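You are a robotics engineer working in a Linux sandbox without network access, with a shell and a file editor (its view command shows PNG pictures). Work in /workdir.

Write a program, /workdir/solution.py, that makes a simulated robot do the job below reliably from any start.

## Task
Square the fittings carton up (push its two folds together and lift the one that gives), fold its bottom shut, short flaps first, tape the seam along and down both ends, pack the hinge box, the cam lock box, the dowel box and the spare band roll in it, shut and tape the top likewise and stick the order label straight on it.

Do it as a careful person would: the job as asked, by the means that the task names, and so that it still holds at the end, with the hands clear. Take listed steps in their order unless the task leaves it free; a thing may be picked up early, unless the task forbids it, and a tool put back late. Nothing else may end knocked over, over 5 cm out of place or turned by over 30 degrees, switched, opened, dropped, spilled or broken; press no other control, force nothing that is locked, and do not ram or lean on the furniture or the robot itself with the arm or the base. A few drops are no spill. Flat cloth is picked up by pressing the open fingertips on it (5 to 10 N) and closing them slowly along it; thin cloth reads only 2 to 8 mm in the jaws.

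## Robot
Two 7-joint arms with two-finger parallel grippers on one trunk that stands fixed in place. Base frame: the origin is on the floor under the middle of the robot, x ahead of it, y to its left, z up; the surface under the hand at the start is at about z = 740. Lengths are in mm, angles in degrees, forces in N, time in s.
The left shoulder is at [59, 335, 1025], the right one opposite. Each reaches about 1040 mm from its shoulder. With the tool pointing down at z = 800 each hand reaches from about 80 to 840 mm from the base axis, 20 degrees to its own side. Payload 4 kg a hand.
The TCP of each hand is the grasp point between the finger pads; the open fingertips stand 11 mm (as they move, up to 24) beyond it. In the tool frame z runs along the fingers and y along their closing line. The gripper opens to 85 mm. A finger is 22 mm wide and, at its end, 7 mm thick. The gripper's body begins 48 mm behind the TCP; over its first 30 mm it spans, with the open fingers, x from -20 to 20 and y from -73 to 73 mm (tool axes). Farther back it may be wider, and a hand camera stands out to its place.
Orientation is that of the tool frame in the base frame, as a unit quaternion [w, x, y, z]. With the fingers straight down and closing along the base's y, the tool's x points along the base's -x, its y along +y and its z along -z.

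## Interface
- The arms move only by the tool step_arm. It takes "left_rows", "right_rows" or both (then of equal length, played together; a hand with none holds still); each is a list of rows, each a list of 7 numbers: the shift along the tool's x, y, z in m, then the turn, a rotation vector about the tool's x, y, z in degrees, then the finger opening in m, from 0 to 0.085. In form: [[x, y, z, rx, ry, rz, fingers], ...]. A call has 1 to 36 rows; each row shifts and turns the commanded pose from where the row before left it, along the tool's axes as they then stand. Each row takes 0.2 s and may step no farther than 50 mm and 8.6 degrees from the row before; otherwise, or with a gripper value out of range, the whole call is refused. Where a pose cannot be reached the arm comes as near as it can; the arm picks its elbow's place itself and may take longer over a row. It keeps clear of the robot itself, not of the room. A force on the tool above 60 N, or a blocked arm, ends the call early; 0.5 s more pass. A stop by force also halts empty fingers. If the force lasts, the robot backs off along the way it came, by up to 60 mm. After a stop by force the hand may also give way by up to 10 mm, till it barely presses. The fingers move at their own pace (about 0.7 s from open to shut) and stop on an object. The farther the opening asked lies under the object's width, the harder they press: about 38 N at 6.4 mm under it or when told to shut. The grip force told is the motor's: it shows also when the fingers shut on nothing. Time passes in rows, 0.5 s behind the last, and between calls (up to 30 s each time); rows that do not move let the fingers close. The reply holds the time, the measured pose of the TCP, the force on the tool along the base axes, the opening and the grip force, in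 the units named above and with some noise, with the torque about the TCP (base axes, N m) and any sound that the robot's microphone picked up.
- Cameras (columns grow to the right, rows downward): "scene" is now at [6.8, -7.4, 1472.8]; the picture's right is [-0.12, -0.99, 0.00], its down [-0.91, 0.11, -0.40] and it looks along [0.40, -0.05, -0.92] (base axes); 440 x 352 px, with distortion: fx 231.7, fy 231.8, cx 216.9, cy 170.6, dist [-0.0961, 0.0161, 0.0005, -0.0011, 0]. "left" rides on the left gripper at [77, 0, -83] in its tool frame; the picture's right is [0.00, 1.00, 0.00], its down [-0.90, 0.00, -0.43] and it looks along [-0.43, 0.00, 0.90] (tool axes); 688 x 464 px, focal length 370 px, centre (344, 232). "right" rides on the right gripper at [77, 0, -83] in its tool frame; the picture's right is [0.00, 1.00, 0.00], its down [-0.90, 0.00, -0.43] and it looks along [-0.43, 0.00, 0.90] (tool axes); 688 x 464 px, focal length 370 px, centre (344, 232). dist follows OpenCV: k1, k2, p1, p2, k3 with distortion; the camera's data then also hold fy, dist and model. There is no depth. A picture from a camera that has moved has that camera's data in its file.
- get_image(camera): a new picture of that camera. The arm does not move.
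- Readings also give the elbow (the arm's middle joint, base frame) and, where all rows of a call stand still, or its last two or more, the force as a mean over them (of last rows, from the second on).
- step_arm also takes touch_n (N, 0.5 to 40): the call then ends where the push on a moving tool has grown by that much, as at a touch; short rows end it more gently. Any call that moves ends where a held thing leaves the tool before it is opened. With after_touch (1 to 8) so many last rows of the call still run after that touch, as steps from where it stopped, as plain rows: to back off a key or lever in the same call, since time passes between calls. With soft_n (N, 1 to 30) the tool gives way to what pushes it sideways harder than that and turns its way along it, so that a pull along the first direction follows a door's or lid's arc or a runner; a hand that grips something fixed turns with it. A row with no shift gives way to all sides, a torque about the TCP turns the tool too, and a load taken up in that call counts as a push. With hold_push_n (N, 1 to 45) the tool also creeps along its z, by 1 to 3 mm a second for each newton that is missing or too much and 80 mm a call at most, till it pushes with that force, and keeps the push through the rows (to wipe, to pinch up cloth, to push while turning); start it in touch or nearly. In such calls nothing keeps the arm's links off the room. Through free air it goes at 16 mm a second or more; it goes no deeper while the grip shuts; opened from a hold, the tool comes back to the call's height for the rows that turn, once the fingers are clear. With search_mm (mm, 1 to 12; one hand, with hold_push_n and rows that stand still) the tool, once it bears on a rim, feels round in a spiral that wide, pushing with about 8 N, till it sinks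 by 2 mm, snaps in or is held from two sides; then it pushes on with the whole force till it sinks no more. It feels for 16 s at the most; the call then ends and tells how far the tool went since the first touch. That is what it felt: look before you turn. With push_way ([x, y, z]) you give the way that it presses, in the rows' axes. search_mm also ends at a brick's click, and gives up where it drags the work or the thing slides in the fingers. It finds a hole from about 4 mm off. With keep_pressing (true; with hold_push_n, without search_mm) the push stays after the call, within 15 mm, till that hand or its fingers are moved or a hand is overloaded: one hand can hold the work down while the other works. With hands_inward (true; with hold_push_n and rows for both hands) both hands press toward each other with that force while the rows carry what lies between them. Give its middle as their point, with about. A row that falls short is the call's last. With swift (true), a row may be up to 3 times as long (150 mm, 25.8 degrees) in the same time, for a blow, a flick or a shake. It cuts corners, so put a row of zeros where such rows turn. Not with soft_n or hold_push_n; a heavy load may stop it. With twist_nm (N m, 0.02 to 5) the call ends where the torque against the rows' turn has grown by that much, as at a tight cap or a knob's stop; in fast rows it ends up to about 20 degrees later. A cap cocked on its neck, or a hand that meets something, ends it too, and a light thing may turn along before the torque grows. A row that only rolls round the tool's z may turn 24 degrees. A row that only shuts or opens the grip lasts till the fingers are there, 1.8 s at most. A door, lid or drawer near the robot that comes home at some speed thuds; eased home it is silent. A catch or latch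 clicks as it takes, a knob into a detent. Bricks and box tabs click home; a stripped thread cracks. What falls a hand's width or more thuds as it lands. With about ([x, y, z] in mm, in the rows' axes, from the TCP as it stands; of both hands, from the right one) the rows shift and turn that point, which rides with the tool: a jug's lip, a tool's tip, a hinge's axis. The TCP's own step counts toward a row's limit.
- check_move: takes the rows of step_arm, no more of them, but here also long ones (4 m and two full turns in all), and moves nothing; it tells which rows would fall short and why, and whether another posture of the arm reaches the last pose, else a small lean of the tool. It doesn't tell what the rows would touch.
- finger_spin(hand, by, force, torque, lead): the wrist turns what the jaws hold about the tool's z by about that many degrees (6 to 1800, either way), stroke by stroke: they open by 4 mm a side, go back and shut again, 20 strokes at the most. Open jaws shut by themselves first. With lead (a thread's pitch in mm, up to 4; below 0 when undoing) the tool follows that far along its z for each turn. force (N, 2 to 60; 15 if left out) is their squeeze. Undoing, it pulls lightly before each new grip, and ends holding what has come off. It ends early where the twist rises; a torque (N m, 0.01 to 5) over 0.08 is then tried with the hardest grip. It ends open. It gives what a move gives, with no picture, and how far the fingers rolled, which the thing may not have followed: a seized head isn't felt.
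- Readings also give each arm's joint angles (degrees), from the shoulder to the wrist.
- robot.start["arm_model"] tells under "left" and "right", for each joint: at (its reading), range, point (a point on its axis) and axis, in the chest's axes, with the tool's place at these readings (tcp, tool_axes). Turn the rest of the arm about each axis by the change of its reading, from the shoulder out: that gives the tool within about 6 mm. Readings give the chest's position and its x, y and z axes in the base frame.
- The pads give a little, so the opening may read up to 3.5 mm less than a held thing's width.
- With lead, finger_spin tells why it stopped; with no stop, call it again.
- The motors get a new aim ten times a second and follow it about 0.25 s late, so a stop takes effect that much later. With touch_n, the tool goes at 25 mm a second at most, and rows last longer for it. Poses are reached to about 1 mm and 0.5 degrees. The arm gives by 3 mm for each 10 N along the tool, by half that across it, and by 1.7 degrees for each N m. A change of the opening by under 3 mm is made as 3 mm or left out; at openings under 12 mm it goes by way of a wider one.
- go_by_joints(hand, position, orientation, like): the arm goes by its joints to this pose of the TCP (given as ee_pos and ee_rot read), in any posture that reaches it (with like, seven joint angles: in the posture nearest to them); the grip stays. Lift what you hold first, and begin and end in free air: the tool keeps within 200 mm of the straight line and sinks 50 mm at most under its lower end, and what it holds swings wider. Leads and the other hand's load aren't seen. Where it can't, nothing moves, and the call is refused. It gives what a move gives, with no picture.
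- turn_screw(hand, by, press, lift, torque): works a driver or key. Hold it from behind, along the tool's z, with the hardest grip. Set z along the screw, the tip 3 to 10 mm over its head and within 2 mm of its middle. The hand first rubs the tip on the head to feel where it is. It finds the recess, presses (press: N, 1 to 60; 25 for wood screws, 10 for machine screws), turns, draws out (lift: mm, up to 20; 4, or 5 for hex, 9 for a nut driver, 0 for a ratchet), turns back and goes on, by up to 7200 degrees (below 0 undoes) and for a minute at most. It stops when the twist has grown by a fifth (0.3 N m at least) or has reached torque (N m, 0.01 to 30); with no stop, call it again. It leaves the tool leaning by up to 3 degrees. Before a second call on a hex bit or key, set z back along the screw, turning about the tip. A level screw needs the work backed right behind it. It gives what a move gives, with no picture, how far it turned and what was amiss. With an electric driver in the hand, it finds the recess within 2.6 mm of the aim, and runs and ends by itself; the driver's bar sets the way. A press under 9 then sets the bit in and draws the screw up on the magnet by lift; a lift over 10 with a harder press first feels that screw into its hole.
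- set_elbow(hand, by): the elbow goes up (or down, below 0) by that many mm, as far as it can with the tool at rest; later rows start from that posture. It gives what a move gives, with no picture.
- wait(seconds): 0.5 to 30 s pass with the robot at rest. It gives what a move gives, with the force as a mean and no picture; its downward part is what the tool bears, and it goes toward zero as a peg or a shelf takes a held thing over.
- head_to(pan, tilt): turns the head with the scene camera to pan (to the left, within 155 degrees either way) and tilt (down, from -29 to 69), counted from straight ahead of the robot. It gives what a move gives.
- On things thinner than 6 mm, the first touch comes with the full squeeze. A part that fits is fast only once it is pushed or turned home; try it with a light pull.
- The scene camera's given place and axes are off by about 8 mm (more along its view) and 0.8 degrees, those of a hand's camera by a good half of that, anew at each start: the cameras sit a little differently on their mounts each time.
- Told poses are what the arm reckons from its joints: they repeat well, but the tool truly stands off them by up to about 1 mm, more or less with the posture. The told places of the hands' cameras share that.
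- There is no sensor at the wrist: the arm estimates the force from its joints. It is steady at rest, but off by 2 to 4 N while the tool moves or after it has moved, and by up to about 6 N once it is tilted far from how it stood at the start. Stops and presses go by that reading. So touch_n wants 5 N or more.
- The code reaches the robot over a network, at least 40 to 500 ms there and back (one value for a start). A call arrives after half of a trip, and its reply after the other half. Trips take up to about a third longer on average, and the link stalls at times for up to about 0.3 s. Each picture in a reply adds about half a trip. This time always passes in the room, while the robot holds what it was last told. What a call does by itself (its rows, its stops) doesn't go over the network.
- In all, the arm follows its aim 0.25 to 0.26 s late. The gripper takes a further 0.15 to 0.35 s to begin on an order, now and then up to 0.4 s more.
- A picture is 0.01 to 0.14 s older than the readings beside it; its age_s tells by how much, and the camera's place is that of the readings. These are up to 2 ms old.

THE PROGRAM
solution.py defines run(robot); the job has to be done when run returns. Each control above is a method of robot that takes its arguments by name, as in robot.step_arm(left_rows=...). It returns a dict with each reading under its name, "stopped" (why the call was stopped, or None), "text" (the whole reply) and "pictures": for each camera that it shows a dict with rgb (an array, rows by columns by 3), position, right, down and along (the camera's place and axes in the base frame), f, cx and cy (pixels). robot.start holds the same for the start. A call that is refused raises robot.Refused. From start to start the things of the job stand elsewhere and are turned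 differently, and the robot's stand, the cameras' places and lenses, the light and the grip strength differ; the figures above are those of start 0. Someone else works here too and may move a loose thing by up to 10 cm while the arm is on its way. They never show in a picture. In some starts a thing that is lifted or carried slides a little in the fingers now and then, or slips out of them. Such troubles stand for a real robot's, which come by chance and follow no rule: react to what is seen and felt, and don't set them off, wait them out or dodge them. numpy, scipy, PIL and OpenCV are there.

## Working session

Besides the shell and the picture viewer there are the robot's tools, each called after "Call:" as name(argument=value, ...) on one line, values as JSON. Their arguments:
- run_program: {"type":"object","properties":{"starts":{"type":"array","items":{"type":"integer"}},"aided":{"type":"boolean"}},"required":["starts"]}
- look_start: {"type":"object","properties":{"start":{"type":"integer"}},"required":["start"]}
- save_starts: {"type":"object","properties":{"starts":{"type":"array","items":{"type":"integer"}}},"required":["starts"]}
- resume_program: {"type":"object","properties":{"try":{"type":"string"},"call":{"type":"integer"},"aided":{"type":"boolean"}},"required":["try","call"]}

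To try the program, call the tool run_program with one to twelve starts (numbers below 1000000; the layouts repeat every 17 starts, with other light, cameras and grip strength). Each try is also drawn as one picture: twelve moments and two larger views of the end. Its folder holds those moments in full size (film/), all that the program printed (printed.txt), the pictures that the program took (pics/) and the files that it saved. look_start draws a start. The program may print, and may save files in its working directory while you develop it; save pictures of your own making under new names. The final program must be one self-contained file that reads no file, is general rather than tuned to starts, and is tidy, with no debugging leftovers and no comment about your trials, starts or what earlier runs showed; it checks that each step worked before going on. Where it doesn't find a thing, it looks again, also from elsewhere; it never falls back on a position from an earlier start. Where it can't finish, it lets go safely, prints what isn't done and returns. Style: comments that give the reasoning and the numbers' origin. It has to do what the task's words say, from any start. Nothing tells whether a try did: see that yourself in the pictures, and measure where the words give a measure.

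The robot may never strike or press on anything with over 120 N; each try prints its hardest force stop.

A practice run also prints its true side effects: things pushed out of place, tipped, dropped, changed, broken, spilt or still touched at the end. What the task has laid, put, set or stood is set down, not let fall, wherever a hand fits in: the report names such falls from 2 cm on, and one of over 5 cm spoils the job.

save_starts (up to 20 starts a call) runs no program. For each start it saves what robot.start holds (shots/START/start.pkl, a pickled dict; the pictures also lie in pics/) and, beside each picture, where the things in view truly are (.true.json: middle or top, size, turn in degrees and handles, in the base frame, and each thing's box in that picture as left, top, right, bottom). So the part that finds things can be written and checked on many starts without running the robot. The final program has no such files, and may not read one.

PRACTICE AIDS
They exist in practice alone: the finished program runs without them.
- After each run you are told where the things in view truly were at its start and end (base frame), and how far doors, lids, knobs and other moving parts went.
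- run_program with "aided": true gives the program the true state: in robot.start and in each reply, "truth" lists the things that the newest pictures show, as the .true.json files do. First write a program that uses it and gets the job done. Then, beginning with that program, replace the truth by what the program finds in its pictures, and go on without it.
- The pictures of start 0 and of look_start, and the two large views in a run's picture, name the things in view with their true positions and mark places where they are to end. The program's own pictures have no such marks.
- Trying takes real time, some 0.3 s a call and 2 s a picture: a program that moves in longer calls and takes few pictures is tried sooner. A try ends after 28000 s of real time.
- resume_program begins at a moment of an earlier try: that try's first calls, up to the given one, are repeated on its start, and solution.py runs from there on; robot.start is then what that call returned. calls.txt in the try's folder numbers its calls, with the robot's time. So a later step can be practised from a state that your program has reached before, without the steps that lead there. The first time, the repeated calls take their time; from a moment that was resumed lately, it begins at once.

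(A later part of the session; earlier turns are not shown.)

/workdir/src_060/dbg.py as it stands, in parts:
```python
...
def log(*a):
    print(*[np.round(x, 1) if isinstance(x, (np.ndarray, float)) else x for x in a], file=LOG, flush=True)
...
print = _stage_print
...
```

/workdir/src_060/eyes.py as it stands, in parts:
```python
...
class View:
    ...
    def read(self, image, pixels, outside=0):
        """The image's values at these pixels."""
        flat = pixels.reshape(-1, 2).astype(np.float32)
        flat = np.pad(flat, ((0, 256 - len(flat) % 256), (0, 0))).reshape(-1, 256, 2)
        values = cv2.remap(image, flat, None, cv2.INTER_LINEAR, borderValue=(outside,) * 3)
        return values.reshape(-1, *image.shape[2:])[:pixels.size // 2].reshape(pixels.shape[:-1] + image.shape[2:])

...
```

```bash
cd /workdir; python3 - <<'EOF'
import re,glob,collections
C=collections.Counter(); n=0
for f in sorted(glob.glob('runs/0[56][891]_*/log.txt')):
    if int(f.split('/')[-2][:3])<58: continue
    L=open(f).read().split('\n'); base=min(int(m) for l in L for m in re.findall(r' carry:(\d+)',l)) if any(' carry:' in l for l in L) else 0
    for k,l in enumerate(L):
        if ' carry:%d '%(base+8) in l:
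            n+=1
            for g in re.findall(r'g(\d+/\d+)',l): C[g]+=1
        if ' carry:' in l and 'STOP' in l: print(f.split('/')[1], '\n   '.join(re.sub(r' W .*?(STOP.{50}|#).*',r' \1',x)[:190] for x in L[k-1:k+2]))
print(n,sorted(C.items()))
EOF
```

```text
058_start17 202 carry:1249  l[554 177 824] e[2 8 -0] F[0 12 -0] g60/2 r[557 -88 824] e[3 -8 -1] F[-1 -10 -2] g60/1 | 565,45,742 y-90 t0 #
   203 carry:1251  l[554 178 826] e[0 0 0] F[2 1 -0] g60/0 r[556 -88 826] e[0 0 0] F[0 -1 1] g60/0 | 563,45,742 y-90 t0 STOP stopped in row 1 (left hand): the held thing left
   204 carry:1251  l[573 272 872] e[1 8 1] F[-1 12 4] g62/3 r[575 8 871] e[3 -8 0] F[-1 -12 4] g60/2 | 489,140,864 y-90 t90 #
058_start17 204 carry:1251  l[573 272 872] e[1 8 1] F[-1 12 4] g62/3 r[575 8 871] e[3 -8 0] F[-1 -12 4] g60/2 | 489,140,864 y-90 t90 #
   205 carry:1253  l[571 285 871] e[0 0 0] F[-1 -2 -0] g60/0 r[572 -5 870] e[0 0 0] F[-0 3 -0] g60/0 | 487,141,864 y-90 t90 STOP stopped in row 4 (left hand): the held thing left
   206 carry:1253  l[572 293 871] e[0 0 0] F[-1 -1 -1] g60/0 r[572 -13 872] e[0 -0 1] F[-1 2 2] g60/0 | 487,141,864 y-90 t90 #
058_start17 241 carry:1251  l[542 257 874] e[3 10 1] F[4 12 -2] g61/2 r[493 67 867] e[-1 -5 -2] F[-5 -10 0] g61/3 | 495,90,864 y-16 t90 #
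   242 carry:1253  l[544 269 874] e[0 0 0] F[-1 -1 -2] g60/0 r[489 50 869] e[0 0 0] F[1 2 1] g60/0 | 496,87,864 y-15 t90 STOP stopped in row 4 (right hand): the held thing lef
   243 carry:1253  l[547 274 874] e[0 -0 -0] F[-1 -1 -1] g60/0 r[487 44 869] e[0 -0 0] F[-0 1 0] g60/0 | 496,87,864 y-15 t90 #
058_start17   see carton 1.0 s sh [96] [521 157 864] y-14.8 form 5 [0 90 90 90 90] moved [0 2] -0 err [4 0] 0.2 cpu 0.2
   341 carry:1248  l[546 253 874] e[0 0 0] F[-1 1 -2] g56/0 r[497 60 869] e[0 0 0] F[-1 1 -0] g56/0 | 500,84,864 y-15 t90 STOP stopped in row 6 (right hand): the held thing lef
   342 carry:1248  l[545 252 874] e[3 8 0] F[2 11 -0] g57/1 r[497 61 868] e[0 -5 -1] F[-1 -8 1] g57/2 | 499,84,864 y-14 t90 #
058_start17 344 carry:1251  l[608 218 874] e[5 7 1] F[7 9 -1] g61/1 r[466 84 866] e[-6 -3 -2] F[-9 -10 -0] g62/4 | 481,100,864 y-46 t90 #
   345 carry:1253  l[620 227 873] e[0 0 0] F[-2 -2 -1] g60/0 r[455 71 869] e[0 0 0] F[-1 0 -1] g60/0 | 480,99,864 y-47 t90 STOP stopped in row 4 (right hand): the held thing lef
   346 carry:1253  l[624 231 873] e[-0 0 -0] F[-3 -2 -1] g60/0 r[451 67 869] e[0 0 0] F[1 0 -0] g60/0 | 480,99,864 y-47 t90 #
058_start17 539 carry:1251  l[454 248 812] e[-2 3 1] F[-7 8 -1] g61/2 r[630 49 817] e[8 -9 0] F[8 -9 -1] g61/1 | 600,202,790 y-48 t90 #
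   540 carry:1253  l[442 258 812] e[0 0 0] F[0 -2 -0] g60/0 r[636 44 817] e[0 0 0] F[-1 1 0] g60/0 | 598,204,790 y-48 t90 STOP stopped in row 3 (left hand): the held thing left
   541 carry:1253  l[436 267 811] e[0 0 -0] F[0 -1 -1] g60/0 r[642 37 817] e[-0 0 0] F[-0 0 -1] g60/0 | 598,204,790 y-48 t90 #
058_start17 555 carry:1251  l[542 254 817] e[3 8 0] F[4 8 -3] g60/1 r[494 64 811] e[-1 -8 -1] F[-1 -9 -2] g62/2 | 537,235,790 y-15 t90 #
   556 carry:1253  l[544 265 816] e[0 0 0] F[-1 -3 -1] g60/0 r[489 51 812] e[0 0 0] F[-1 2 -3] g58/0 | 535,234,790 y-15 t90 STOP stopped in row 3 (right hand): the held thing lef
   557 carry:1253  l[546 274 817] e[-1 -0 -0] F[-2 -3 -1] g60/0 r[487 44 812] e[-0 -0 -0] F[2 0 -2] g61/0 | 535,234,790 y-15 t90 #
058_start18 130 carry:1251  l[614 276 874] e[2 9 2] F[4 10 -1] g60/1 r[572 84 867] e[1 -8 -2] F[-2 -11 0] g61/2 | 577,106,864 y-15 t90 #
   131 carry:1253  l[617 288 874] e[0 0 0] F[-3 -0 -2] g60/0 r[564 70 869] e[0 0 0] F[2 0 1] g60/0 | 574,106,864 y-15 t90 STOP stopped in row 4 (right hand): the held thing lef
   132 carry:1253  l[620 296 872] e[0 1 -0] F[-3 -1 -2] g60/0 r[563 64 868] e[0 0 -0] F[1 -1 2] g60/0 | 574,106,864 y-15 t90 #
058_start18 296 carry:1251  l[611 334 826] e[2 10 -1] F[-3 14 1] g61/2 r[612 68 827] e[4 -8 0] F[-0 -14 5] g58/2 | 609,201,896 y-90 t180 #
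   297 carry:1253  l[610 348 826] e[0 0 0] F[-4 1 -1] g60/0 r[610 53 827] e[0 0 0] F[2 -0 1] g60/0 | 607,201,895 y-90 t180 STOP stopped in row 4 (right hand): the held thing lef
   298 carry:1253  l[609 353 827] e[0 -0 1] F[-3 2 1] g60/0 r[609 47 827] e[0 -0 -0] F[0 -0 2] g60/0 | 607,201,895 y-90 t180 #
058_start20 256 carry:1251  l[624 183 876] e[5 7 2] F[8 10 -2] g61/1 r[482 48 866] e[-6 -4 -2] F[-8 -10 2] g61/2 | 498,63,864 y-46 t89 #
   257 carry:1253  l[636 191 874] e[0 0 0] F[-3 0 -0] g60/0 r[470 35 870] e[0 0 0] F[1 -1 1] g60/0 | 497,62,864 y-47 t90 STOP stopped in row 4 (right hand): the held thing lef
   258 carry:1253  l[641 195 874] e[0 0 0] F[-3 -0 0] g60/0 r[467 31 868] e[-1 0 -0] F[1 -0 1] g60/0 | 497,62,864 y-47 t90 #
058_start20 437 carry:1251  l[555 255 817] e[4 8 -0] F[2 14 -3] g61/1 r[506 65 810] e[-0 -7 -2] F[-2 -15 1] g61/2 | 551,235,790 y-15 t90 #
   438 carry:1253  l[557 268 818] e[0 0 0] F[-2 -0 -0] g60/0 r[501 50 812] e[0 0 0] F[2 -1 1] g60/0 | 549,235,790 y-15 t90 STOP stopped in row 4 (right hand): the held thing lef
   439 carry:1253  l[559 274 817] e[-0 -0 -0] F[-2 -0 0] g60/0 r[499 45 812] e[0 1 -0] F[1 -2 1] g60/0 | 549,235,790 y-15 t90 #
058_start21 108 carry:1251  l[656 237 871] e[4 10 -1] F[1 11 -1] g60/1 r[613 45 869] e[2 -7 0] F[-3 -11 2] g61/2 | 619,67,864 y-15 t90 #
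   109 carry:1253  l[658 249 871] e[0 0 0] F[-1 0 0] g60/0 r[605 32 870] e[0 0 0] F[0 1 0] g60/0 | 615,66,864 y-15 t90 STOP stopped in row 4 (right hand): the held thing lef
   110 carry:1253  l[660 255 872] e[-0 -0 -0] F[-1 -0 -0] g60/0 r[603 24 868] e[0 -0 -0] F[-1 1 0] g60/0 | 615,66,864 y-15 t90 #
058_start21 203 carry:1251  l[702 209 874] e[6 8 2] F[8 10 -2] g61/1 r[562 71 867] e[-6 -4 -1] F[-8 -9 2] g62/4 | 579,86,864 y-46 t89 #
   204 carry:1253  l[712 216 873] e[0 0 0] F[0 2 -1] g60/0 r[550 60 870] e[0 0 0] F[-0 -1 2] g60/0 | 577,84,864 y-47 t90 STOP stopped in row 4 (right hand): the held thing lef
   205 carry:1253  l[718 221 872] e[0 -0 0] F[-1 2 -1] g60/0 r[546 55 869] e[-0 0 0] F[-0 -0 0] g60/0 | 577,84,864 y-47 t90 #
058_start21 378 carry:1251  l[655 237 815] e[3 10 -0] F[4 11 -4] g60/0 r[610 46 810] e[-0 -7 -2] F[-4 -10 0] g62/2 | 654,216,790 y-15 t90 #
   379 carry:1253  l[657 248 816] e[0 0 0] F[0 2 -1] g60/0 r[606 30 812] e[0 0 0] F[-2 1 -0] g60/0 | 653,214,790 y-15 t90 STOP stopped in row 4 (right hand): the held thing lef
   380 carry:1253  l[660 256 816] e[0 1 0] F[-0 1 -1] g60/0 r[602 24 812] e[-0 0 0] F[0 0 0] g60/0 | 653,214,790 y-15 t90 #
058_start22 142 carry:1251  l[558 277 874] e[2 9 0] F[3 12 -2] g61/1 r[526 83 867] e[0 -7 -1] F[-4 -11 -2] g61/2 | 532,105,864 y-10 t89 #
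   143 carry:1253  l[559 289 873] e[0 0 0] F[-1 -0 -1] g60/0 r[521 68 870] e[0 0 0] F[-1 2 -2] g60/0 | 530,104,864 y-10 t90 STOP stopped in row 4 (right hand): the held thing lef
   144 carry:1253  l[561 297 873] e[0 0 -0] F[0 1 -2] g60/0 r[521 62 868] e[-0 1 -0] F[-1 2 -1] g60/0 | 530,104,864 y-10 t90 #
058_start22 270 carry:1251  l[586 173 824] e[2 8 -1] F[0 15 1] g61/2 r[586 -92 826] e[3 -8 1] F[-1 -12 2] g60/3 | 582,41,895 y-90 t180 #
   271 carry:1253  l[585 183 824] e[0 0 0] F[-1 -3 -1] g60/0 r[584 -104 825] e[0 0 0] F[-1 1 -3] g59/0 | 580,41,895 y-90 t180 STOP stopped in row 3 (right hand): the held thing lef
   272 carry:1253  l[584 193 825] e[-1 -0 0] F[1 -3 -2] g60/0 r[583 -113 826] e[-0 -0 0] F[-2 2 -3] g59/0 | 580,41,895 y-90 t180 #
058_start23 131 carry:1251  l[615 276 873] e[3 9 1] F[-0 10 1] g61/0 r[572 85 867] e[1 -7 -2] F[-4 -10 0] g61/2 | 578,106,865 y-15 t90 #
   132 carry:1253  l[618 289 873] e[0 0 0] F[-3 1 1] g60/0 r[564 70 869] e[0 0 0] F[-1 1 1] g60/0 | 576,105,864 y-15 t90 STOP stopped in row 4 (right hand): the held thing lef
   133 carry:1253  l[620 295 872] e[0 -0 0] F[-3 0 1] g60/0 r[563 64 869] e[-0 -0 0] F[-1 1 1] g60/0 | 576,105,864 y-15 t90 #
058_start23 226 carry:1251  l[678 224 874] e[6 8 1] F[7 10 0] g61/1 r[539 85 867] e[-4 -4 -2] F[-8 -9 4] g62/3 | 555,100,864 y-46 t89 #
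   227 carry:1253  l[690 231 873] e[0 0 0] F[-2 -1 -1] g60/0 r[526 73 869] e[0 0 0] F[-0 0 1] g60/0 | 554,99,864 y-47 t90 STOP stopped in row 4 (right hand): the held thing lef
   228 carry:1253  l[694 235 872] e[1 -0 -0] F[-3 -1 1] g60/0 r[522 70 869] e[-0 0 0] F[-0 -0 2] g60/0 | 554,99,864 y-47 t90 #
058_start23 268 carry:1251  l[636 252 817] e[3 8 1] F[-4 11 3] g62/2 r[636 -13 817] e[3 -8 1] F[-2 -13 4] g61/3 | 711,120,790 y-90 t90 #
   269 carry:1253  l[635 264 815] e[0 0 0] F[-3 -0 -1] g60/0 r[633 -25 815] e[0 0 0] F[1 0 -0] g60/0 | 710,120,790 y-90 t90 STOP stopped in row 4 (right hand): the held thing lef
   270 carry:1253  l[633 273 816] e[-0 0 0] F[-0 -3 0] g60/0 r[632 -33 816] e[-0 -0 0] F[-1 1 1] g60/0 | 710,120,790 y-90 t90 #
058_start24 105 carry:1251  l[538 250 869] e[-3 4 0] F[-6 9 3] g61/2 r[716 52 875] e[8 -8 3] F[10 -10 0] g60/1 | 572,100,865 y-46 t90 #
   106 carry:1253  l[524 264 869] e[0 0 0] F[0 0 0] g60/0 r[724 45 874] e[0 0 0] F[1 -0 -1] g60/0 | 570,103,864 y-46 t90 STOP stopped in row 4 (left hand): the held thing left
   107 carry:1253  l[521 268 869] e[0 0 0] F[0 1 1] g60/0 r[728 38 872] e[0 -1 -1] F[2 -1 -1] g60/0 | 570,103,864 y-46 t90 #
058_start24 119 carry:1251  l[631 277 873] e[2 9 1] F[4 12 2] g61/1 r[587 86 867] e[1 -7 -2] F[-1 -9 -2] g62/1 | 594,106,865 y-15 t90 #
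   120 carry:1253  l[634 290 872] e[0 0 0] F[-1 1 0] g60/0 r[580 70 870] e[0 0 0] F[1 2 -2] g60/0 | 592,105,864 y-15 t90 STOP stopped in row 4 (right hand): the held thing lef
   121 carry:1253  l[636 296 872] e[0 0 -0] F[-1 0 1] g60/0 r[579 64 868] e[-0 0 -0] F[1 2 -0] g60/0 | 592,105,864 y-15 t90 #
058_start24 215 carry:1251  l[695 225 875] e[7 9 3] F[8 13 1] g59/2 r[556 85 867] e[-4 -4 -2] F[-7 -8 2] g62/4 | 571,101,864 y-46 t89 #
   216 carry:1253  l[705 230 875] e[0 0 0] F[-1 -0 1] g60/0 r[544 74 869] e[0 0 0] F[3 1 -1] g57/0 | 569,100,864 y-48 t90 STOP stopped in row 4 (right hand): the held thing lef
   217 carry:1253  l[710 236 872] e[-0 0 0] F[-1 1 1] g61/0 r[539 70 869] e[1 -0 0] F[2 1 -1] g60/0 | 569,100,864 y-48 t90 #
058_start24 430 carry:1249  l[697 230 816] e[6 9 -0] F[9 8 -2] g60/0 r[556 93 812] e[-6 -3 -1] F[-9 -10 2] g61/3 | 685,213,790 y-47 t90 #
   431 carry:1251  l[632 278 817] e[0 0 0] F[-0 3 2] g60/0 r[587 86 811] e[0 0 0] F[0 -3 -0] g60/0 | 629,257,790 y-15 t90 STOP stopped in row 10 (right hand): the held thing le
   432 carry:1251  l[631 278 815] e[3 10 -1] F[3 13 2] g61/2 r[587 86 810] e[1 -6 -2] F[-2 -12 -0] g61/2 | 629,257,790 y-15 t90 #
058_start25 161 carry:1251  l[615 277 873] e[3 9 1] F[2 13 1] g61/0 r[572 85 868] e[1 -7 -1] F[-2 -10 -1] g62/2 | 578,106,865 y-15 t90 #
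   162 carry:1253  l[617 291 872] e[0 0 0] F[-2 1 1] g60/0 r[563 69 869] e[0 0 0] F[2 3 -1] g60/0 | 576,105,864 y-15 t90 STOP stopped in row 4 (right hand): the held thing lef
   163 carry:1253  l[620 295 872] e[-0 -0 -0] F[-2 -0 2] g60/0 r[563 64 869] e[0 -0 0] F[1 2 -1] g60/0 | 576,105,864 y-15 t90 #
058_start25 259 carry:1251  l[683 224 875] e[5 8 3] F[7 10 0] g61/1 r[544 85 865] e[-5 -4 -3] F[-7 -6 0] g62/3 | 560,100,864 y-46 t89 #
   260 carry:1253  l[695 232 873] e[0 0 0] F[-2 2 -1] g58/0 r[532 72 868] e[0 0 0] F[2 1 -2] g60/0 | 560,97,864 y-47 t90 STOP stopped in row 4 (right hand): the held thing lef
   261 carry:1253  l[699 236 872] e[-0 0 -0] F[-3 1 0] g61/0 r[528 70 868] e[1 0 -0] F[2 1 -1] g60/0 | 560,97,864 y-47 t90 #
058_start32 103 carry:1251  l[581 152 826] e[1 7 -1] F[1 13 1] g58/2 r[571 -114 825] e[2 -9 -1] F[1 -16 -2] g60/1 | 577,20,742 y-90 t0 #
   104 carry:1253  l[579 169 826] e[0 0 0] F[-0 -0 -0] g60/0 r[568 -128 825] e[0 0 0] F[1 -1 -1] g59/0 | 576,21,742 y-90 t0 STOP stopped in row 4 (left hand): the held thing left
   105 carry:1253  l[580 173 827] e[0 0 1] F[-0 -0 -1] g60/0 r[568 -133 827] e[-0 -0 0] F[2 -1 -1] g59/0 | 576,21,742 y-90 t0 #
058_start32 152 carry:1251  l[640 235 873] e[4 10 0] F[5 10 -3] g60/0 r[579 48 867] e[-0 -6 -2] F[-4 -12 -1] g61/2 | 587,69,864 y-20 t90 #
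   153 carry:1253  l[644 246 873] e[0 0 0] F[1 1 -1] g60/0 r[571 34 869] e[0 0 0] F[0 0 -1] g60/0 | 584,67,864 y-20 t90 STOP stopped in row 4 (right hand): the held thing lef
   154 carry:1253  l[646 253 873] e[-0 0 1] F[1 0 -2] g60/0 r[569 26 870] e[-0 -1 1] F[-1 -0 -2] g60/0 | 584,67,864 y-20 t90 #
058_start32 281 carry:1251  l[582 153 814] e[2 8 -0] F[0 15 3] g60/2 r[583 -112 813] e[3 -8 -1] F[3 -14 1] g66/10 | 654,19,790 y-90 t90 #
   282 carry:1253  l[580 164 812] e[0 0 0] F[0 0 -1] g59/0 r[581 -124 812] e[0 0 0] F[2 2 -1] g58/0 | 653,20,790 y-90 t90 STOP stopped in row 3 (right hand): the held thing lef
   283 carry:1253  l[580 173 814] e[-0 0 0] F[1 -0 -2] g59/0 r[580 -134 814] e[-0 -0 0] F[1 2 -1] g58/0 | 653,20,790 y-90 t90 #
058_start33 78 carry:1251  l[612 193 825] e[1 8 -2] F[-1 12 -1] g61/1 r[615 -72 826] e[3 -8 -0] F[2 -12 -1] g61/1 | 609,59,742 y-89 t0 #
   79 carry:1253  l[611 210 825] e[0 0 0] F[-2 1 -0] g60/0 r[613 -89 827] e[0 0 0] F[0 2 -1] g60/0 | 607,59,742 y-89 t0 STOP stopped in row 4 (left hand): the held thing left
   80 carry:1253  l[612 213 826] e[0 0 -0] F[0 -0 -1] g60/0 r[612 -93 826] e[0 0 -0] F[2 1 -1] g60/0 | 607,59,742 y-89 t0 #
058_start33 114 carry:1251  l[489 206 868] e[-3 4 -1] F[-8 6 -2] g61/1 r[666 7 874] e[7 -7 2] F[6 -6 1] g60/3 | 522,55,864 y-48 t90 #
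   115 carry:1253  l[479 218 868] e[0 0 0] F[-1 1 -1] g60/0 r[673 -0 873] e[0 0 0] F[-0 0 1] g59/0 | 521,56,864 y-48 t90 STOP stopped in row 3 (right hand): the held thing lef
   116 carry:1253  l[473 223 868] e[1 -0 0] F[-1 -1 1] g60/0 r[678 -7 873] e[0 -0 0] F[-1 1 0] g59/0 | 521,56,864 y-48 t90 #
058_start33 128 carry:1251  l[588 234 874] e[3 9 1] F[4 10 -0] g60/0 r[526 48 867] e[-1 -6 -2] F[-6 -11 1] g61/2 | 535,69,864 y-20 t89 #
   129 carry:1253  l[591 246 874] e[0 0 0] F[-0 1 -2] g60/0 r[519 33 869] e[0 0 0] F[-2 -0 2] g59/0 | 532,67,864 y-20 t90 STOP stopped in row 4 (right hand): the held thing lef
   130 carry:1253  l[596 253 873] e[0 1 -0] F[-1 -0 -1] g60/0 r[517 28 868] e[-0 0 -0] F[-1 1 2] g59/0 | 532,67,864 y-20 t90 #
058_start33 260 carry:1251  l[613 192 816] e[2 8 2] F[-1 16 1] g61/2 r[614 -72 817] e[3 -8 2] F[0 -12 4] g62/3 | 686,60,790 y-90 t90 #
   261 carry:1253  l[611 205 815] e[0 0 0] F[-2 -0 -2] g60/0 r[612 -86 816] e[0 0 0] F[0 1 -2] g60/0 | 685,59,790 y-90 t90 STOP stopped in row 4 (right hand): the held thing lef
   262 carry:1253  l[611 213 815] e[0 0 0] F[-3 -1 -0] g60/0 r[611 -93 815] e[-0 -0 0] F[0 0 0] g60/0 | 685,59,790 y-90 t90 #
059_start36 117 carry:1256  l[638 258 872] e[2 10 -1] F[2 10 -1] g61/1 r[595 66 868] e[1 -6 -1] F[-5 -8 1] g59/2 | 601,88,864 y-15 t90 #
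   118 carry:1258  l[642 270 872] e[0 0 0] F[-0 2 -1] g60/0 r[588 52 869] e[0 0 0] F[-1 1 0] g59/0 | 599,87,864 y-15 t90 STOP stopped in row 4 (right hand): the held thing lef
   119 carry:1258  l[645 276 872] e[1 0 0] F[1 1 -1] g60/0 r[586 44 868] e[-1 -0 -0] F[-1 2 1] g59/0 | 599,87,864 y-15 t90 #
059_start36 213 carry:1256  l[690 229 875] e[5 6 3] F[10 8 -2] g60/1 r[550 93 866] e[-6 -5 -2] F[-9 -8 2] g61/3 | 566,108,864 y-46 t89 #
   214 carry:1258  l[700 238 874] e[0 0 0] F[1 -2 -1] g60/0 r[538 81 869] e[0 0 0] F[-1 1 -0] g60/0 | 564,108,864 y-47 t90 STOP stopped in row 4 (right hand): the held thing lef
   215 carry:1258  l[706 243 872] e[-0 -0 -0] F[0 -2 -2] g60/0 r[535 78 869] e[0 -0 0] F[-1 -0 -1] g60/0 | 564,108,864 y-47 t90 #
059_start36 398 carry:1256  l[639 257 815] e[3 10 -1] F[4 9 -4] g61/0 r[594 66 811] e[-0 -6 -1] F[-5 -8 2] g58/2 | 640,236,790 y-15 t90 #
< truncated lines 104-235 >
...1_start52 145 carry:1263  l[612 256 874] e[4 10 2] F[4 13 -2] g60/1 r[550 68 868] e[-1 -6 -0] F[-6 -14 1] g60/3 | 558,89,864 y-20 t89 #
   146 carry:1265  l[616 270 874] e[0 0 0] F[0 -1 -2] g60/0 r[542 50 869] e[0 0 0] F[2 -3 -2] g59/0 | 557,87,864 y-20 t90 STOP stopped in row 4 (right hand): the held thing lef
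   147 carry:1265  l[618 273 872] e[1 0 0] F[0 -0 0] g60/0 r[541 47 869] e[-0 -0 0] F[-1 -2 -2] g59/0 | 557,87,864 y-20 t90 #
061_start52 245 carry:1263  l[668 222 874] e[6 8 2] F[10 9 2] g61/1 r[528 83 866] e[-5 -4 -3] F[-8 -10 -1] g61/3 | 546,97,864 y-46 t89 #
   246 carry:1265  l[678 230 873] e[0 0 0] F[1 0 0] g60/0 r[516 71 868] e[0 0 0] F[1 -2 -4] g60/0 | 545,94,864 y-47 t90 STOP stopped in row 4 (right hand): the held thing lef
   247 carry:1265  l[683 233 872] e[-0 -0 -1] F[-0 -1 -0] g60/0 r[513 68 869] e[0 0 1] F[-1 -1 -2] g60/0 | 545,94,864 y-47 t90 #
061_start52 274 carry:1263  l[636 275 827] e[3 10 -0] F[0 13 1] g61/1 r[636 8 828] e[3 -7 1] F[-1 -13 2] g58/2 | 634,141,895 y-90 t180 #
   275 carry:1265  l[634 288 827] e[0 0 0] F[0 -1 1] g60/0 r[633 -5 827] e[0 0 0] F[-0 -0 -1] g60/0 | 631,140,895 y-90 t180 STOP stopped in row 4 (right hand): the held thing lef
   276 carry:1265  l[632 293 827] e[-0 0 0] F[0 1 1] g60/0 r[632 -13 827] e[-0 0 0] F[-0 -1 -4] g60/0 | 631,140,895 y-90 t180 #
061_start52 287 carry:1261  l[609 274 821] e[4 9 0] F[-1 15 1] g58/3 r[605 8 820] e[4 -9 -1] F[-2 -16 -0] g61/1 | 633,140,896 y-90 t180 #
   288 carry:1263  l[616 274 923] e[0 0 0] F[-1 2 0] g60/0 r[615 8 922] e[0 0 0] F[-1 -3 -3] g60/1 | 699,140,879 y-90 t105 STOP stopped in row 16 (left hand): the held thing lef
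   289 carry:1263  l[634 268 818] e[1 4 2] F[1 6 4] g61/1 r[634 13 818] e[2 -3 3] F[0 -6 1] g61/2 | 530,139,742 y-89 t0 #
061_start54 248 carry:1263  l[633 193 874] e[5 8 1] F[9 8 1] g61/2 r[493 56 867] e[-5 -4 -2] F[-9 -10 1] g61/2 | 508,72,864 y-46 t89 #
   249 carry:1265  l[646 201 874] e[0 0 0] F[0 -1 2] g60/0 r[481 43 868] e[0 0 0] F[2 0 0] g60/0 | 508,70,864 y-47 t90 STOP stopped in row 4 (right hand): the held thing lef
   250 carry:1265  l[650 204 873] e[0 -0 -0] F[1 1 1] g60/0 r[477 40 868] e[-0 -0 -0] F[2 1 0] g60/0 | 508,70,864 y-47 t90 #
061_start54 277 carry:1263  l[597 192 826] e[1 8 1] F[0 12 5] g58/2 r[598 -73 827] e[3 -9 1] F[-1 -13 5] g60/2 | 592,60,895 y-89 t180 #
   278 carry:1265  l[596 207 825] e[0 0 0] F[2 -2 2] g60/0 r[595 -88 826] e[0 0 0] F[-1 1 1] g59/0 | 591,60,895 y-89 t180 STOP stopped in row 4 (left hand): the held thing left
   279 carry:1265  l[596 214 825] e[0 1 -0] F[1 -2 2] g60/0 r[595 -93 826] e[0 -0 -0] F[-1 2 1] g59/0 | 591,60,895 y-89 t180 #
061_start54 291 carry:1263  l[599 193 817] e[4 8 2] F[3 13 4] g61/2 r[599 -73 815] e[3 -8 0] F[-1 -18 5] g61/3 | 671,61,790 y-90 t90 #
   292 carry:1265  l[597 209 814] e[0 0 0] F[2 -1 2] g60/0 r[597 -88 814] e[0 0 0] F[-1 0 2] g60/0 | 669,61,790 y-90 t90 STOP stopped in row 4 (right hand): the held thing lef
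   293 carry:1265  l[596 213 815] e[0 -0 1] F[1 0 1] g60/0 r[595 -93 814] e[-1 -0 -0] F[-1 -0 0] g60/0 | 669,61,790 y-90 t90 #
061_start55 110 carry:1263  l[651 236 872] e[3 9 -0] F[6 10 1] g60/0 r[608 44 868] e[2 -8 -1] F[-4 -8 1] g61/1 | 613,65,864 y-15 t90 #
   111 carry:1265  l[655 251 872] e[0 0 0] F[1 1 3] g60/0 r[600 27 870] e[0 0 0] F[-0 1 1] g60/0 | 611,65,864 y-15 t90 STOP stopped in row 4 (right hand): the held thing lef
   112 carry:1265  l[656 256 873] e[-0 0 0] F[1 1 1] g60/0 r[599 24 868] e[0 0 -0] F[-0 2 0] g60/0 | 611,65,864 y-15 t90 #
061_start55 377 carry:1263  l[652 237 815] e[3 10 -1] F[6 11 1] g60/1 r[606 45 812] e[0 -7 -0] F[-3 -9 -0] g60/1 | 651,215,790 y-15 t90 #
   378 carry:1265  l[654 246 816] e[0 0 0] F[1 2 1] g60/0 r[601 31 814] e[0 0 0] F[-0 2 0] g59/0 | 650,215,790 y-15 t90 STOP stopped in row 3 (right hand): the held thing lef
   379 carry:1265  l[656 256 816] e[-0 0 -0] F[-0 0 2] g60/0 r[599 24 813] e[-0 -0 1] F[0 2 0] g59/0 | 650,215,790 y-15 t90 #
061_start56 84 carry:1263  l[584 232 826] e[1 8 -1] F[0 14 2] g60/2 r[587 -32 826] e[3 -8 -1] F[-1 -17 2] g60/2 | 582,99,742 y-90 t0 #
   85 carry:1265  l[583 247 826] e[0 0 0] F[-1 0 0] g59/0 r[584 -47 826] e[0 0 0] F[-0 -2 -1] g59/0 | 581,100,742 y-90 t0 STOP stopped in row 4 (right hand): the held thing lef
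   86 carry:1265  l[583 253 826] e[-0 -0 -0] F[-1 -1 -1] g59/0 r[583 -53 826] e[-1 0 0] F[0 -3 -2] g59/0 | 581,100,742 y-90 t0 #
061_start56 133 carry:1263  l[547 276 873] e[3 8 -1] F[1 11 -1] g60/1 r[514 84 867] e[0 -6 -1] F[-2 -14 -3] g61/2 | 519,105,864 y-10 t90 #
   134 carry:1265  l[548 290 873] e[0 0 0] F[-1 0 0] g60/0 r[509 68 869] e[0 0 0] F[2 -3 -1] g60/0 | 516,104,864 y-10 t90 STOP stopped in row 4 (right hand): the held thing lef
   135 carry:1265  l[549 296 874] e[-0 -0 0] F[-2 0 0] g60/0 r[509 62 869] e[-0 -0 0] F[1 0 -3] g60/0 | 516,104,864 y-10 t90 #
061_start56 226 carry:1263  l[622 209 875] e[5 7 1] F[8 9 -1] g60/1 r[481 74 867] e[-5 -4 -2] F[-12 -12 0] g62/3 | 498,88,864 y-46 t90 #
   227 carry:1265  l[634 217 873] e[0 0 0] F[-1 -2 -0] g59/0 r[469 62 869] e[0 0 0] F[0 -3 -0] g60/0 | 498,87,864 y-47 t90 STOP stopped in row 4 (right hand): the held thing lef
   228 carry:1265  l[638 223 873] e[0 0 -0] F[-0 -1 1] g59/0 r[465 59 868] e[-0 1 -0] F[-0 -2 -1] g60/0 | 498,87,864 y-47 t90 #
061_start56 267 carry:1263  l[588 232 817] e[4 8 3] F[1 12 4] g60/2 r[588 -32 816] e[4 -8 2] F[-0 -17 2] g61/2 | 660,100,790 y-90 t90 #
   268 carry:1265  l[586 244 814] e[0 0 0] F[-0 -1 1] g59/0 r[586 -45 815] e[0 0 0] F[1 -2 -2] g60/0 | 659,100,790 y-90 t90 STOP stopped in row 4 (left hand): the held thing left
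   269 carry:1265  l[584 253 814] e[-0 -0 -0] F[0 -0 1] g59/0 r[584 -54 814] e[0 -1 -0] F[2 0 -0] g60/0 | 659,100,790 y-90 t90 #
061_start57 102 carry:1263  l[647 232 873] e[1 8 1] F[1 13 2] g61/2 r[648 -32 875] e[4 -8 2] F[-4 -13 7] g61/4 | 568,100,864 y-89 t90 #
   103 carry:1265  l[646 246 872] e[0 0 0] F[1 -1 -0] g60/0 r[645 -47 872] e[0 0 0] F[-2 0 3] g59/0 | 567,99,864 y-89 t90 STOP stopped in row 4 (right hand): the held thing lef
   104 carry:1265  l[646 254 871] e[-0 0 -0] F[0 -0 -0] g60/0 r[645 -54 872] e[0 -0 0] F[-3 -0 2] g60/0 | 567,99,864 y-89 t90 #
061_start57 138 carry:1263  l[616 277 874] e[4 10 2] F[3 10 -2] g60/0 r[573 85 867] e[2 -7 -2] F[-6 -10 2] g61/2 | 577,107,864 y-15 t89 #
   139 carry:1265  l[618 291 874] e[0 0 0] F[-1 -1 -1] g60/0 r[565 68 870] e[0 0 0] F[-4 0 2] g60/0 | 575,105,864 y-15 t90 STOP stopped in row 4 (right hand): the held thing lef
   140 carry:1265  l[620 295 872] e[0 -0 -0] F[-1 -1 -0] g60/0 r[563 64 869] e[0 -0 0] F[-2 0 3] g60/0 | 575,105,864 y-15 t90 #
061_start57 233 carry:1263  l[684 217 874] e[6 9 2] F[10 8 -0] g61/1 r[543 78 867] e[-5 -2 -2] F[-11 -8 2] g62/3 | 560,94,864 y-46 t89 #
   234 carry:1265  l[695 224 873] e[0 0 0] F[1 -2 -0] g60/0 r[532 65 869] e[0 0 0] F[-2 1 2] g60/0 | 559,91,864 y-47 t90 STOP stopped in row 4 (right hand): the held thing lef
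   235 carry:1265  l[699 227 872] e[0 -0 -0] F[0 -1 0] g60/0 r[528 61 869] e[1 -0 0] F[-2 1 2] g60/0 | 559,91,864 y-47 t90 #
061_start57 411 carry:1263  l[615 277 817] e[3 10 1] F[5 10 -5] g60/0 r[569 85 810] e[-2 -7 -2] F[-7 -10 4] g61/2 | 613,256,790 y-15 t90 #
   412 carry:1265  l[618 287 817] e[0 0 0] F[-1 -1 0] g60/0 r[563 71 812] e[0 0 0] F[-4 0 3] g60/0 | 612,254,790 y-15 t90 STOP stopped in row 4 (right hand): the held thing lef
   413 carry:1265  l[620 296 816] e[-0 0 -0] F[1 -1 -2] g60/0 r[563 64 812] e[-0 -0 -0] F[-3 1 2] g60/0 | 612,254,790 y-15 t90 #
061_start60 98 carry:1263  l[640 256 873] e[3 8 0] F[3 10 -0] g60/1 r[595 65 866] e[1 -7 -3] F[-3 -11 2] g61/2 | 598,87,866 y-15 t90 #
   99 carry:1265  l[642 270 872] e[0 0 0] F[2 -0 0] g60/0 r[588 48 868] e[0 0 0] F[0 1 0] g60/0 | 595,86,864 y-15 t90 STOP stopped in row 4 (right hand): the held thing lef
   100 carry:1265  l[644 275 872] e[0 -0 -0] F[-0 -2 -1] g60/0 r[587 44 868] e[0 0 -0] F[0 1 1] g60/0 | 595,86,864 y-15 t90 #
061_start60 207 carry:1263  l[630 294 868] e[0 8 -0] F[-2 11 -1] g58/3 r[629 27 871] e[4 -9 -1] F[1 -11 -0] g60/1 | 554,159,864 y-89 t90 #
   208 carry:1265  l[630 307 869] e[0 0 0] F[-2 -1 -1] g60/0 r[624 18 873] e[0 0 0] F[-1 0 -0] g60/0 | 551,162,864 y-90 t90 STOP stopped in row 3 (left hand): the held thing left
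   209 carry:1265  l[630 315 868] e[-0 -0 -1] F[-1 1 -0] g60/0 r[626 6 872] e[0 -1 0] F[-1 0 -1] g60/0 | 551,162,864 y-90 t90 #
061_start66 129 carry:1263  l[612 272 874] e[2 8 2] F[-2 14 5] g60/2 r[613 8 871] e[5 -8 -1] F[2 -11 -0] g61/2 | 535,140,864 y-89 t90 #
   130 carry:1265  l[611 288 871] e[0 0 0] F[-2 -0 2] g58/0 r[610 -7 872] e[0 0 0] F[0 1 -1] g60/0 | 532,140,864 y-90 t90 STOP stopped in row 4 (left hand): the held thing left
   131 carry:1265  l[610 293 872] e[-0 0 -0] F[-1 -0 2] g58/0 r[609 -13 872] e[0 0 -0] F[1 2 -2] g60/0 | 532,140,864 y-90 t90 #
061_start66 153 carry:1263  l[520 236 868] e[-2 3 -1] F[-10 7 2] g60/3 r[698 38 873] e[9 -8 1] F[9 -6 -1] g61/1 | 555,86,865 y-47 t90 #
   154 carry:1265  l[506 249 868] e[0 0 0] F[-3 -0 0] g59/0 r[705 31 873] e[0 0 0] F[1 2 -2] g60/0 | 551,88,864 y-47 t90 STOP stopped in row 4 (left hand): the held thing left
   155 carry:1265  l[502 254 868] e[-0 0 -0] F[-2 -1 1] g59/0 r[708 24 873] e[0 -0 0] F[1 3 -1] g60/0 | 551,88,864 y-47 t90 #
061_start66 167 carry:1263  l[636 234 873] e[4 9 1] F[3 10 2] g60/0 r[574 48 868] e[-1 -6 -1] F[-4 -10 1] g60/3 | 583,69,864 y-20 t90 #
   168 carry:1265  l[640 246 873] e[0 0 0] F[-0 -1 2] g60/0 r[566 32 869] e[0 0 0] F[2 2 -0] g59/0 | 579,68,864 y-20 t90 STOP stopped in row 4 (right hand): the held thing lef
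   169 carry:1265  l[642 253 873] e[0 0 0] F[0 0 0] g60/0 r[564 28 868] e[-0 0 -0] F[1 3 1] g59/0 | 579,68,864 y-20 t90 #
061_start66 258 carry:1260  l[634 232 874] e[3 6 2] F[2 9 0] g56/1 r[574 46 867] e[-1 -4 -2] F[-1 -7 -0] g67/1 | 580,66,864 y-19 t90 #
   259 carry:1261  l[635 233 874] e[0 0 0] F[-1 1 0] g60/0 r[574 45 867] e[0 0 0] F[1 1 -0] g60/0 | 579,68,864 y-19 t90 STOP stopped in row 1 (right hand): the held thing lef
   260 carry:1261  l[633 233 871] e[3 9 -1] F[1 12 3] g62/3 r[576 45 867] e[-0 -7 -1] F[-2 -9 0] g61/3 | 580,68,864 y-19 t90 #
061_start66 261 carry:1263  l[673 211 872] e[5 9 -0] F[7 9 2] g59/1 r[534 71 866] e[-4 -5 -3] F[-7 -9 3] g62/4 | 549,88,864 y-47 t90 #
   262 carry:1265  l[683 217 871] e[0 0 0] F[-2 0 -0] g59/0 r[523 62 868] e[0 0 0] F[2 1 1] g60/0 | 547,88,864 y-47 t90 STOP stopped in row 4 (right hand): the held thing lef
   263 carry:1265  l[689 222 872] e[0 -0 -0] F[-2 0 0] g59/0 r[518 56 868] e[0 -0 -0] F[1 0 0] g60/0 | 547,88,864 y-47 t90 #
061_start66 437 carry:1263  l[636 235 817] e[4 9 1] F[4 8 1] g60/1 r[574 49 811] e[-0 -6 -1] F[-4 -8 -1] g61/1 | 633,215,790 y-20 t90 #
   438 carry:1265  l[639 244 817] e[0 0 0] F[-1 -1 1] g60/0 r[568 36 813] e[0 0 0] F[-0 1 -1] g60/0 | 631,214,790 y-20 t90 STOP stopped in row 3 (right hand): the held thing lef
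   439 carry:1265  l[642 253 816] e[-0 -0 0] F[-1 -2 1] g60/0 r[565 27 812] e[-0 -0 -0] F[1 1 -1] g60/0 | 631,214,790 y-20 t90 #
061_start68 126 carry:1263  l[508 132 870] e[2 7 2] F[1 16 2] g60/3 r[508 -133 869] e[2 -9 1] F[2 -19 2] g61/2 | 424,-1,864 y-90 t90 #
   127 carry:1265  l[506 146 868] e[0 0 0] F[0 -0 -2] g58/0 r[506 -147 869] e[0 0 0] F[1 -1 0] g60/0 | 422,-1,864 y-90 t90 STOP stopped in row 4 (left hand): the held thing left
   128 carry:1265  l[507 154 868] e[0 0 -0] F[-0 0 -2] g58/0 r[507 -153 868] e[0 0 -0] F[-0 -1 1] g60/0 | 422,-1,864 y-90 t90 #
061_start68 150 carry:1263  l[417 188 868] e[-4 2 1] F[-8 11 -3] g60/3 r[596 -8 873] e[8 -8 -1] F[10 -11 0] g61/2 | 451,38,865 y-46 t90 #
   151 carry:1265  l[405 204 869] e[0 0 0] F[1 2 -2] g59/0 r[605 -16 873] e[0 0 0] F[-0 0 0] g60/0 | 450,41,864 y-46 t90 STOP stopped in row 4 (left hand): the held thing left
   152 carry:1265  l[401 207 868] e[-0 -0 -0] F[0 1 -2] g59/0 r[608 -21 873] e[0 0 -0] F[-0 0 1] g60/0 | 450,41,864 y-46 t90 #
061_start69 130 carry:1263  l[620 256 874] e[4 10 2] F[8 10 3] g61/1 r[559 69 867] e[0 -6 -2] F[-5 -11 2] g62/2 | 565,90,864 y-20 t90 #
   131 carry:1265  l[624 266 874] e[0 0 0] F[1 -2 1] g60/0 r[551 54 869] e[0 0 0] F[2 -1 2] g60/0 | 563,88,864 y-20 t90 STOP stopped in row 4 (right hand): the held thing lef
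   132 carry:1265  l[625 273 872] e[-0 -0 -0] F[1 -2 1] g60/0 r[549 47 869] e[-0 -0 0] F[0 -1 2] g60/0 | 563,88,864 y-20 t90 #
061_start69 391 carry:1263  l[514 265 811] e[-3 4 -1] F[-5 10 1] g59/2 r[692 66 816] e[8 -8 1] F[8 -11 -0] g60/0 | 663,219,790 y-48 t90 #
   392 carry:1265  l[501 276 812] e[0 0 0] F[2 1 1] g61/0 r[699 59 816] e[0 0 0] F[0 -1 3] g60/0 | 660,221,790 y-48 t90 STOP stopped in row 4 (left hand): the held thing left
   393 carry:1265  l[497 282 812] e[-0 -0 -1] F[2 1 2] g61/0 r[703 52 815] e[-0 -0 -1] F[-0 -1 3] g60/0 | 660,221,790 y-48 t90 #
061_start69 406 carry:1263  l[619 254 817] e[3 9 1] F[6 10 2] g60/1 r[557 68 810] e[-2 -6 -2] F[-5 -10 3] g61/2 | 617,233,790 y-20 t90 #
   407 carry:1265  l[622 266 817] e[0 0 0] F[1 -1 2] g60/0 r[551 52 813] e[0 0 0] F[-0 -0 2] g60/0 | 615,232,790 y-20 t90 STOP stopped in row 4 (right hand): the held thing lef
   408 carry:1265  l[626 272 816] e[-0 -0 0] F[1 -0 2] g60/0 r[549 48 812] e[0 0 0] F[0 -1 2] g60/0 | 615,232,790 y-20 t90 #
061_start76 180 carry:1261  l[684 228 874] e[5 9 1] F[8 8 -1] g58/1 r[546 88 868] e[-6 -3 -0] F[-12 -7 1] g60/4 | 561,104,864 y-46 t90 #
   181 carry:1263  l[622 277 873] e[0 0 0] F[0 3 1] g57/1 r[580 83 867] e[0 0 0] F[-0 0 -1] g60/0 | 583,106,864 y-15 t90 STOP stopped in row 9 (right hand): the held thing lef
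   182 carry:1263  l[624 277 873] e[4 9 0] F[1 13 2] g61/2 r[579 85 867] e[1 -7 -2] F[-3 -9 -0] g61/3 | 583,108,864 y-15 t90 #
061_start76 344 carry:1263  l[681 225 874] e[5 9 2] F[6 9 -1] g61/1 r[542 87 867] e[-5 -3 -2] F[-8 -7 1] g61/3 | 556,104,864 y-46 t89 #
   345 carry:1265  l[691 231 873] e[0 0 0] F[-0 -2 -1] g60/0 r[531 76 869] e[0 0 0] F[-0 4 -1] g60/0 | 555,102,864 y-47 t90 STOP stopped in row 4 (right hand): the held thing lef
   346 carry:1265  l[697 237 872] e[-0 0 -0] F[-0 -1 -0] g60/0 r[526 71 869] e[0 0 -0] F[2 3 -1] g60/0 | 555,102,864 y-47 t90 #
061_start76 554 carry:1263  l[623 276 815] e[3 9 -1] F[4 8 -1] g60/1 r[578 84 811] e[-0 -8 -1] F[-3 -10 -2] g60/1 | 620,256,790 y-15 t90 #
   555 carry:1265  l[626 288 816] e[0 0 0] F[-2 -1 -0] g60/0 r[573 70 813] e[0 0 0] F[1 5 -2] g59/0 | 618,255,790 y-15 t90 STOP stopped in row 4 (right hand): the held thing lef
   556 carry:1265  l[627 296 816] e[-1 0 -0] F[-2 -2 0] g60/0 r[570 64 813] e[-1 -0 0] F[2 4 -2] g59/0 | 618,255,790 y-15 t90 #
309 [('52/2', 1), ('54/0', 1), ('55/0', 1), ('58/1', 3), ('58/2', 10), ('58/3', 5), ('58/4', 3), ('59/1', 1), ('59/2', 2), ('59/3', 1), ('60/0', 49), ('60/1', 91), ('60/2', 36), ('60/3', 8), ('60/4', 3), ('61/0', 53), ('61/1', 179), ('61/2', 80), ('61/3', 31), ('61/4', 5), ('61/6', 1), ('62/1', 8), ('62/2', 19), ('62/3', 17), ('62/4', 8), ('62/7', 1), ('71/3', 1)]
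```

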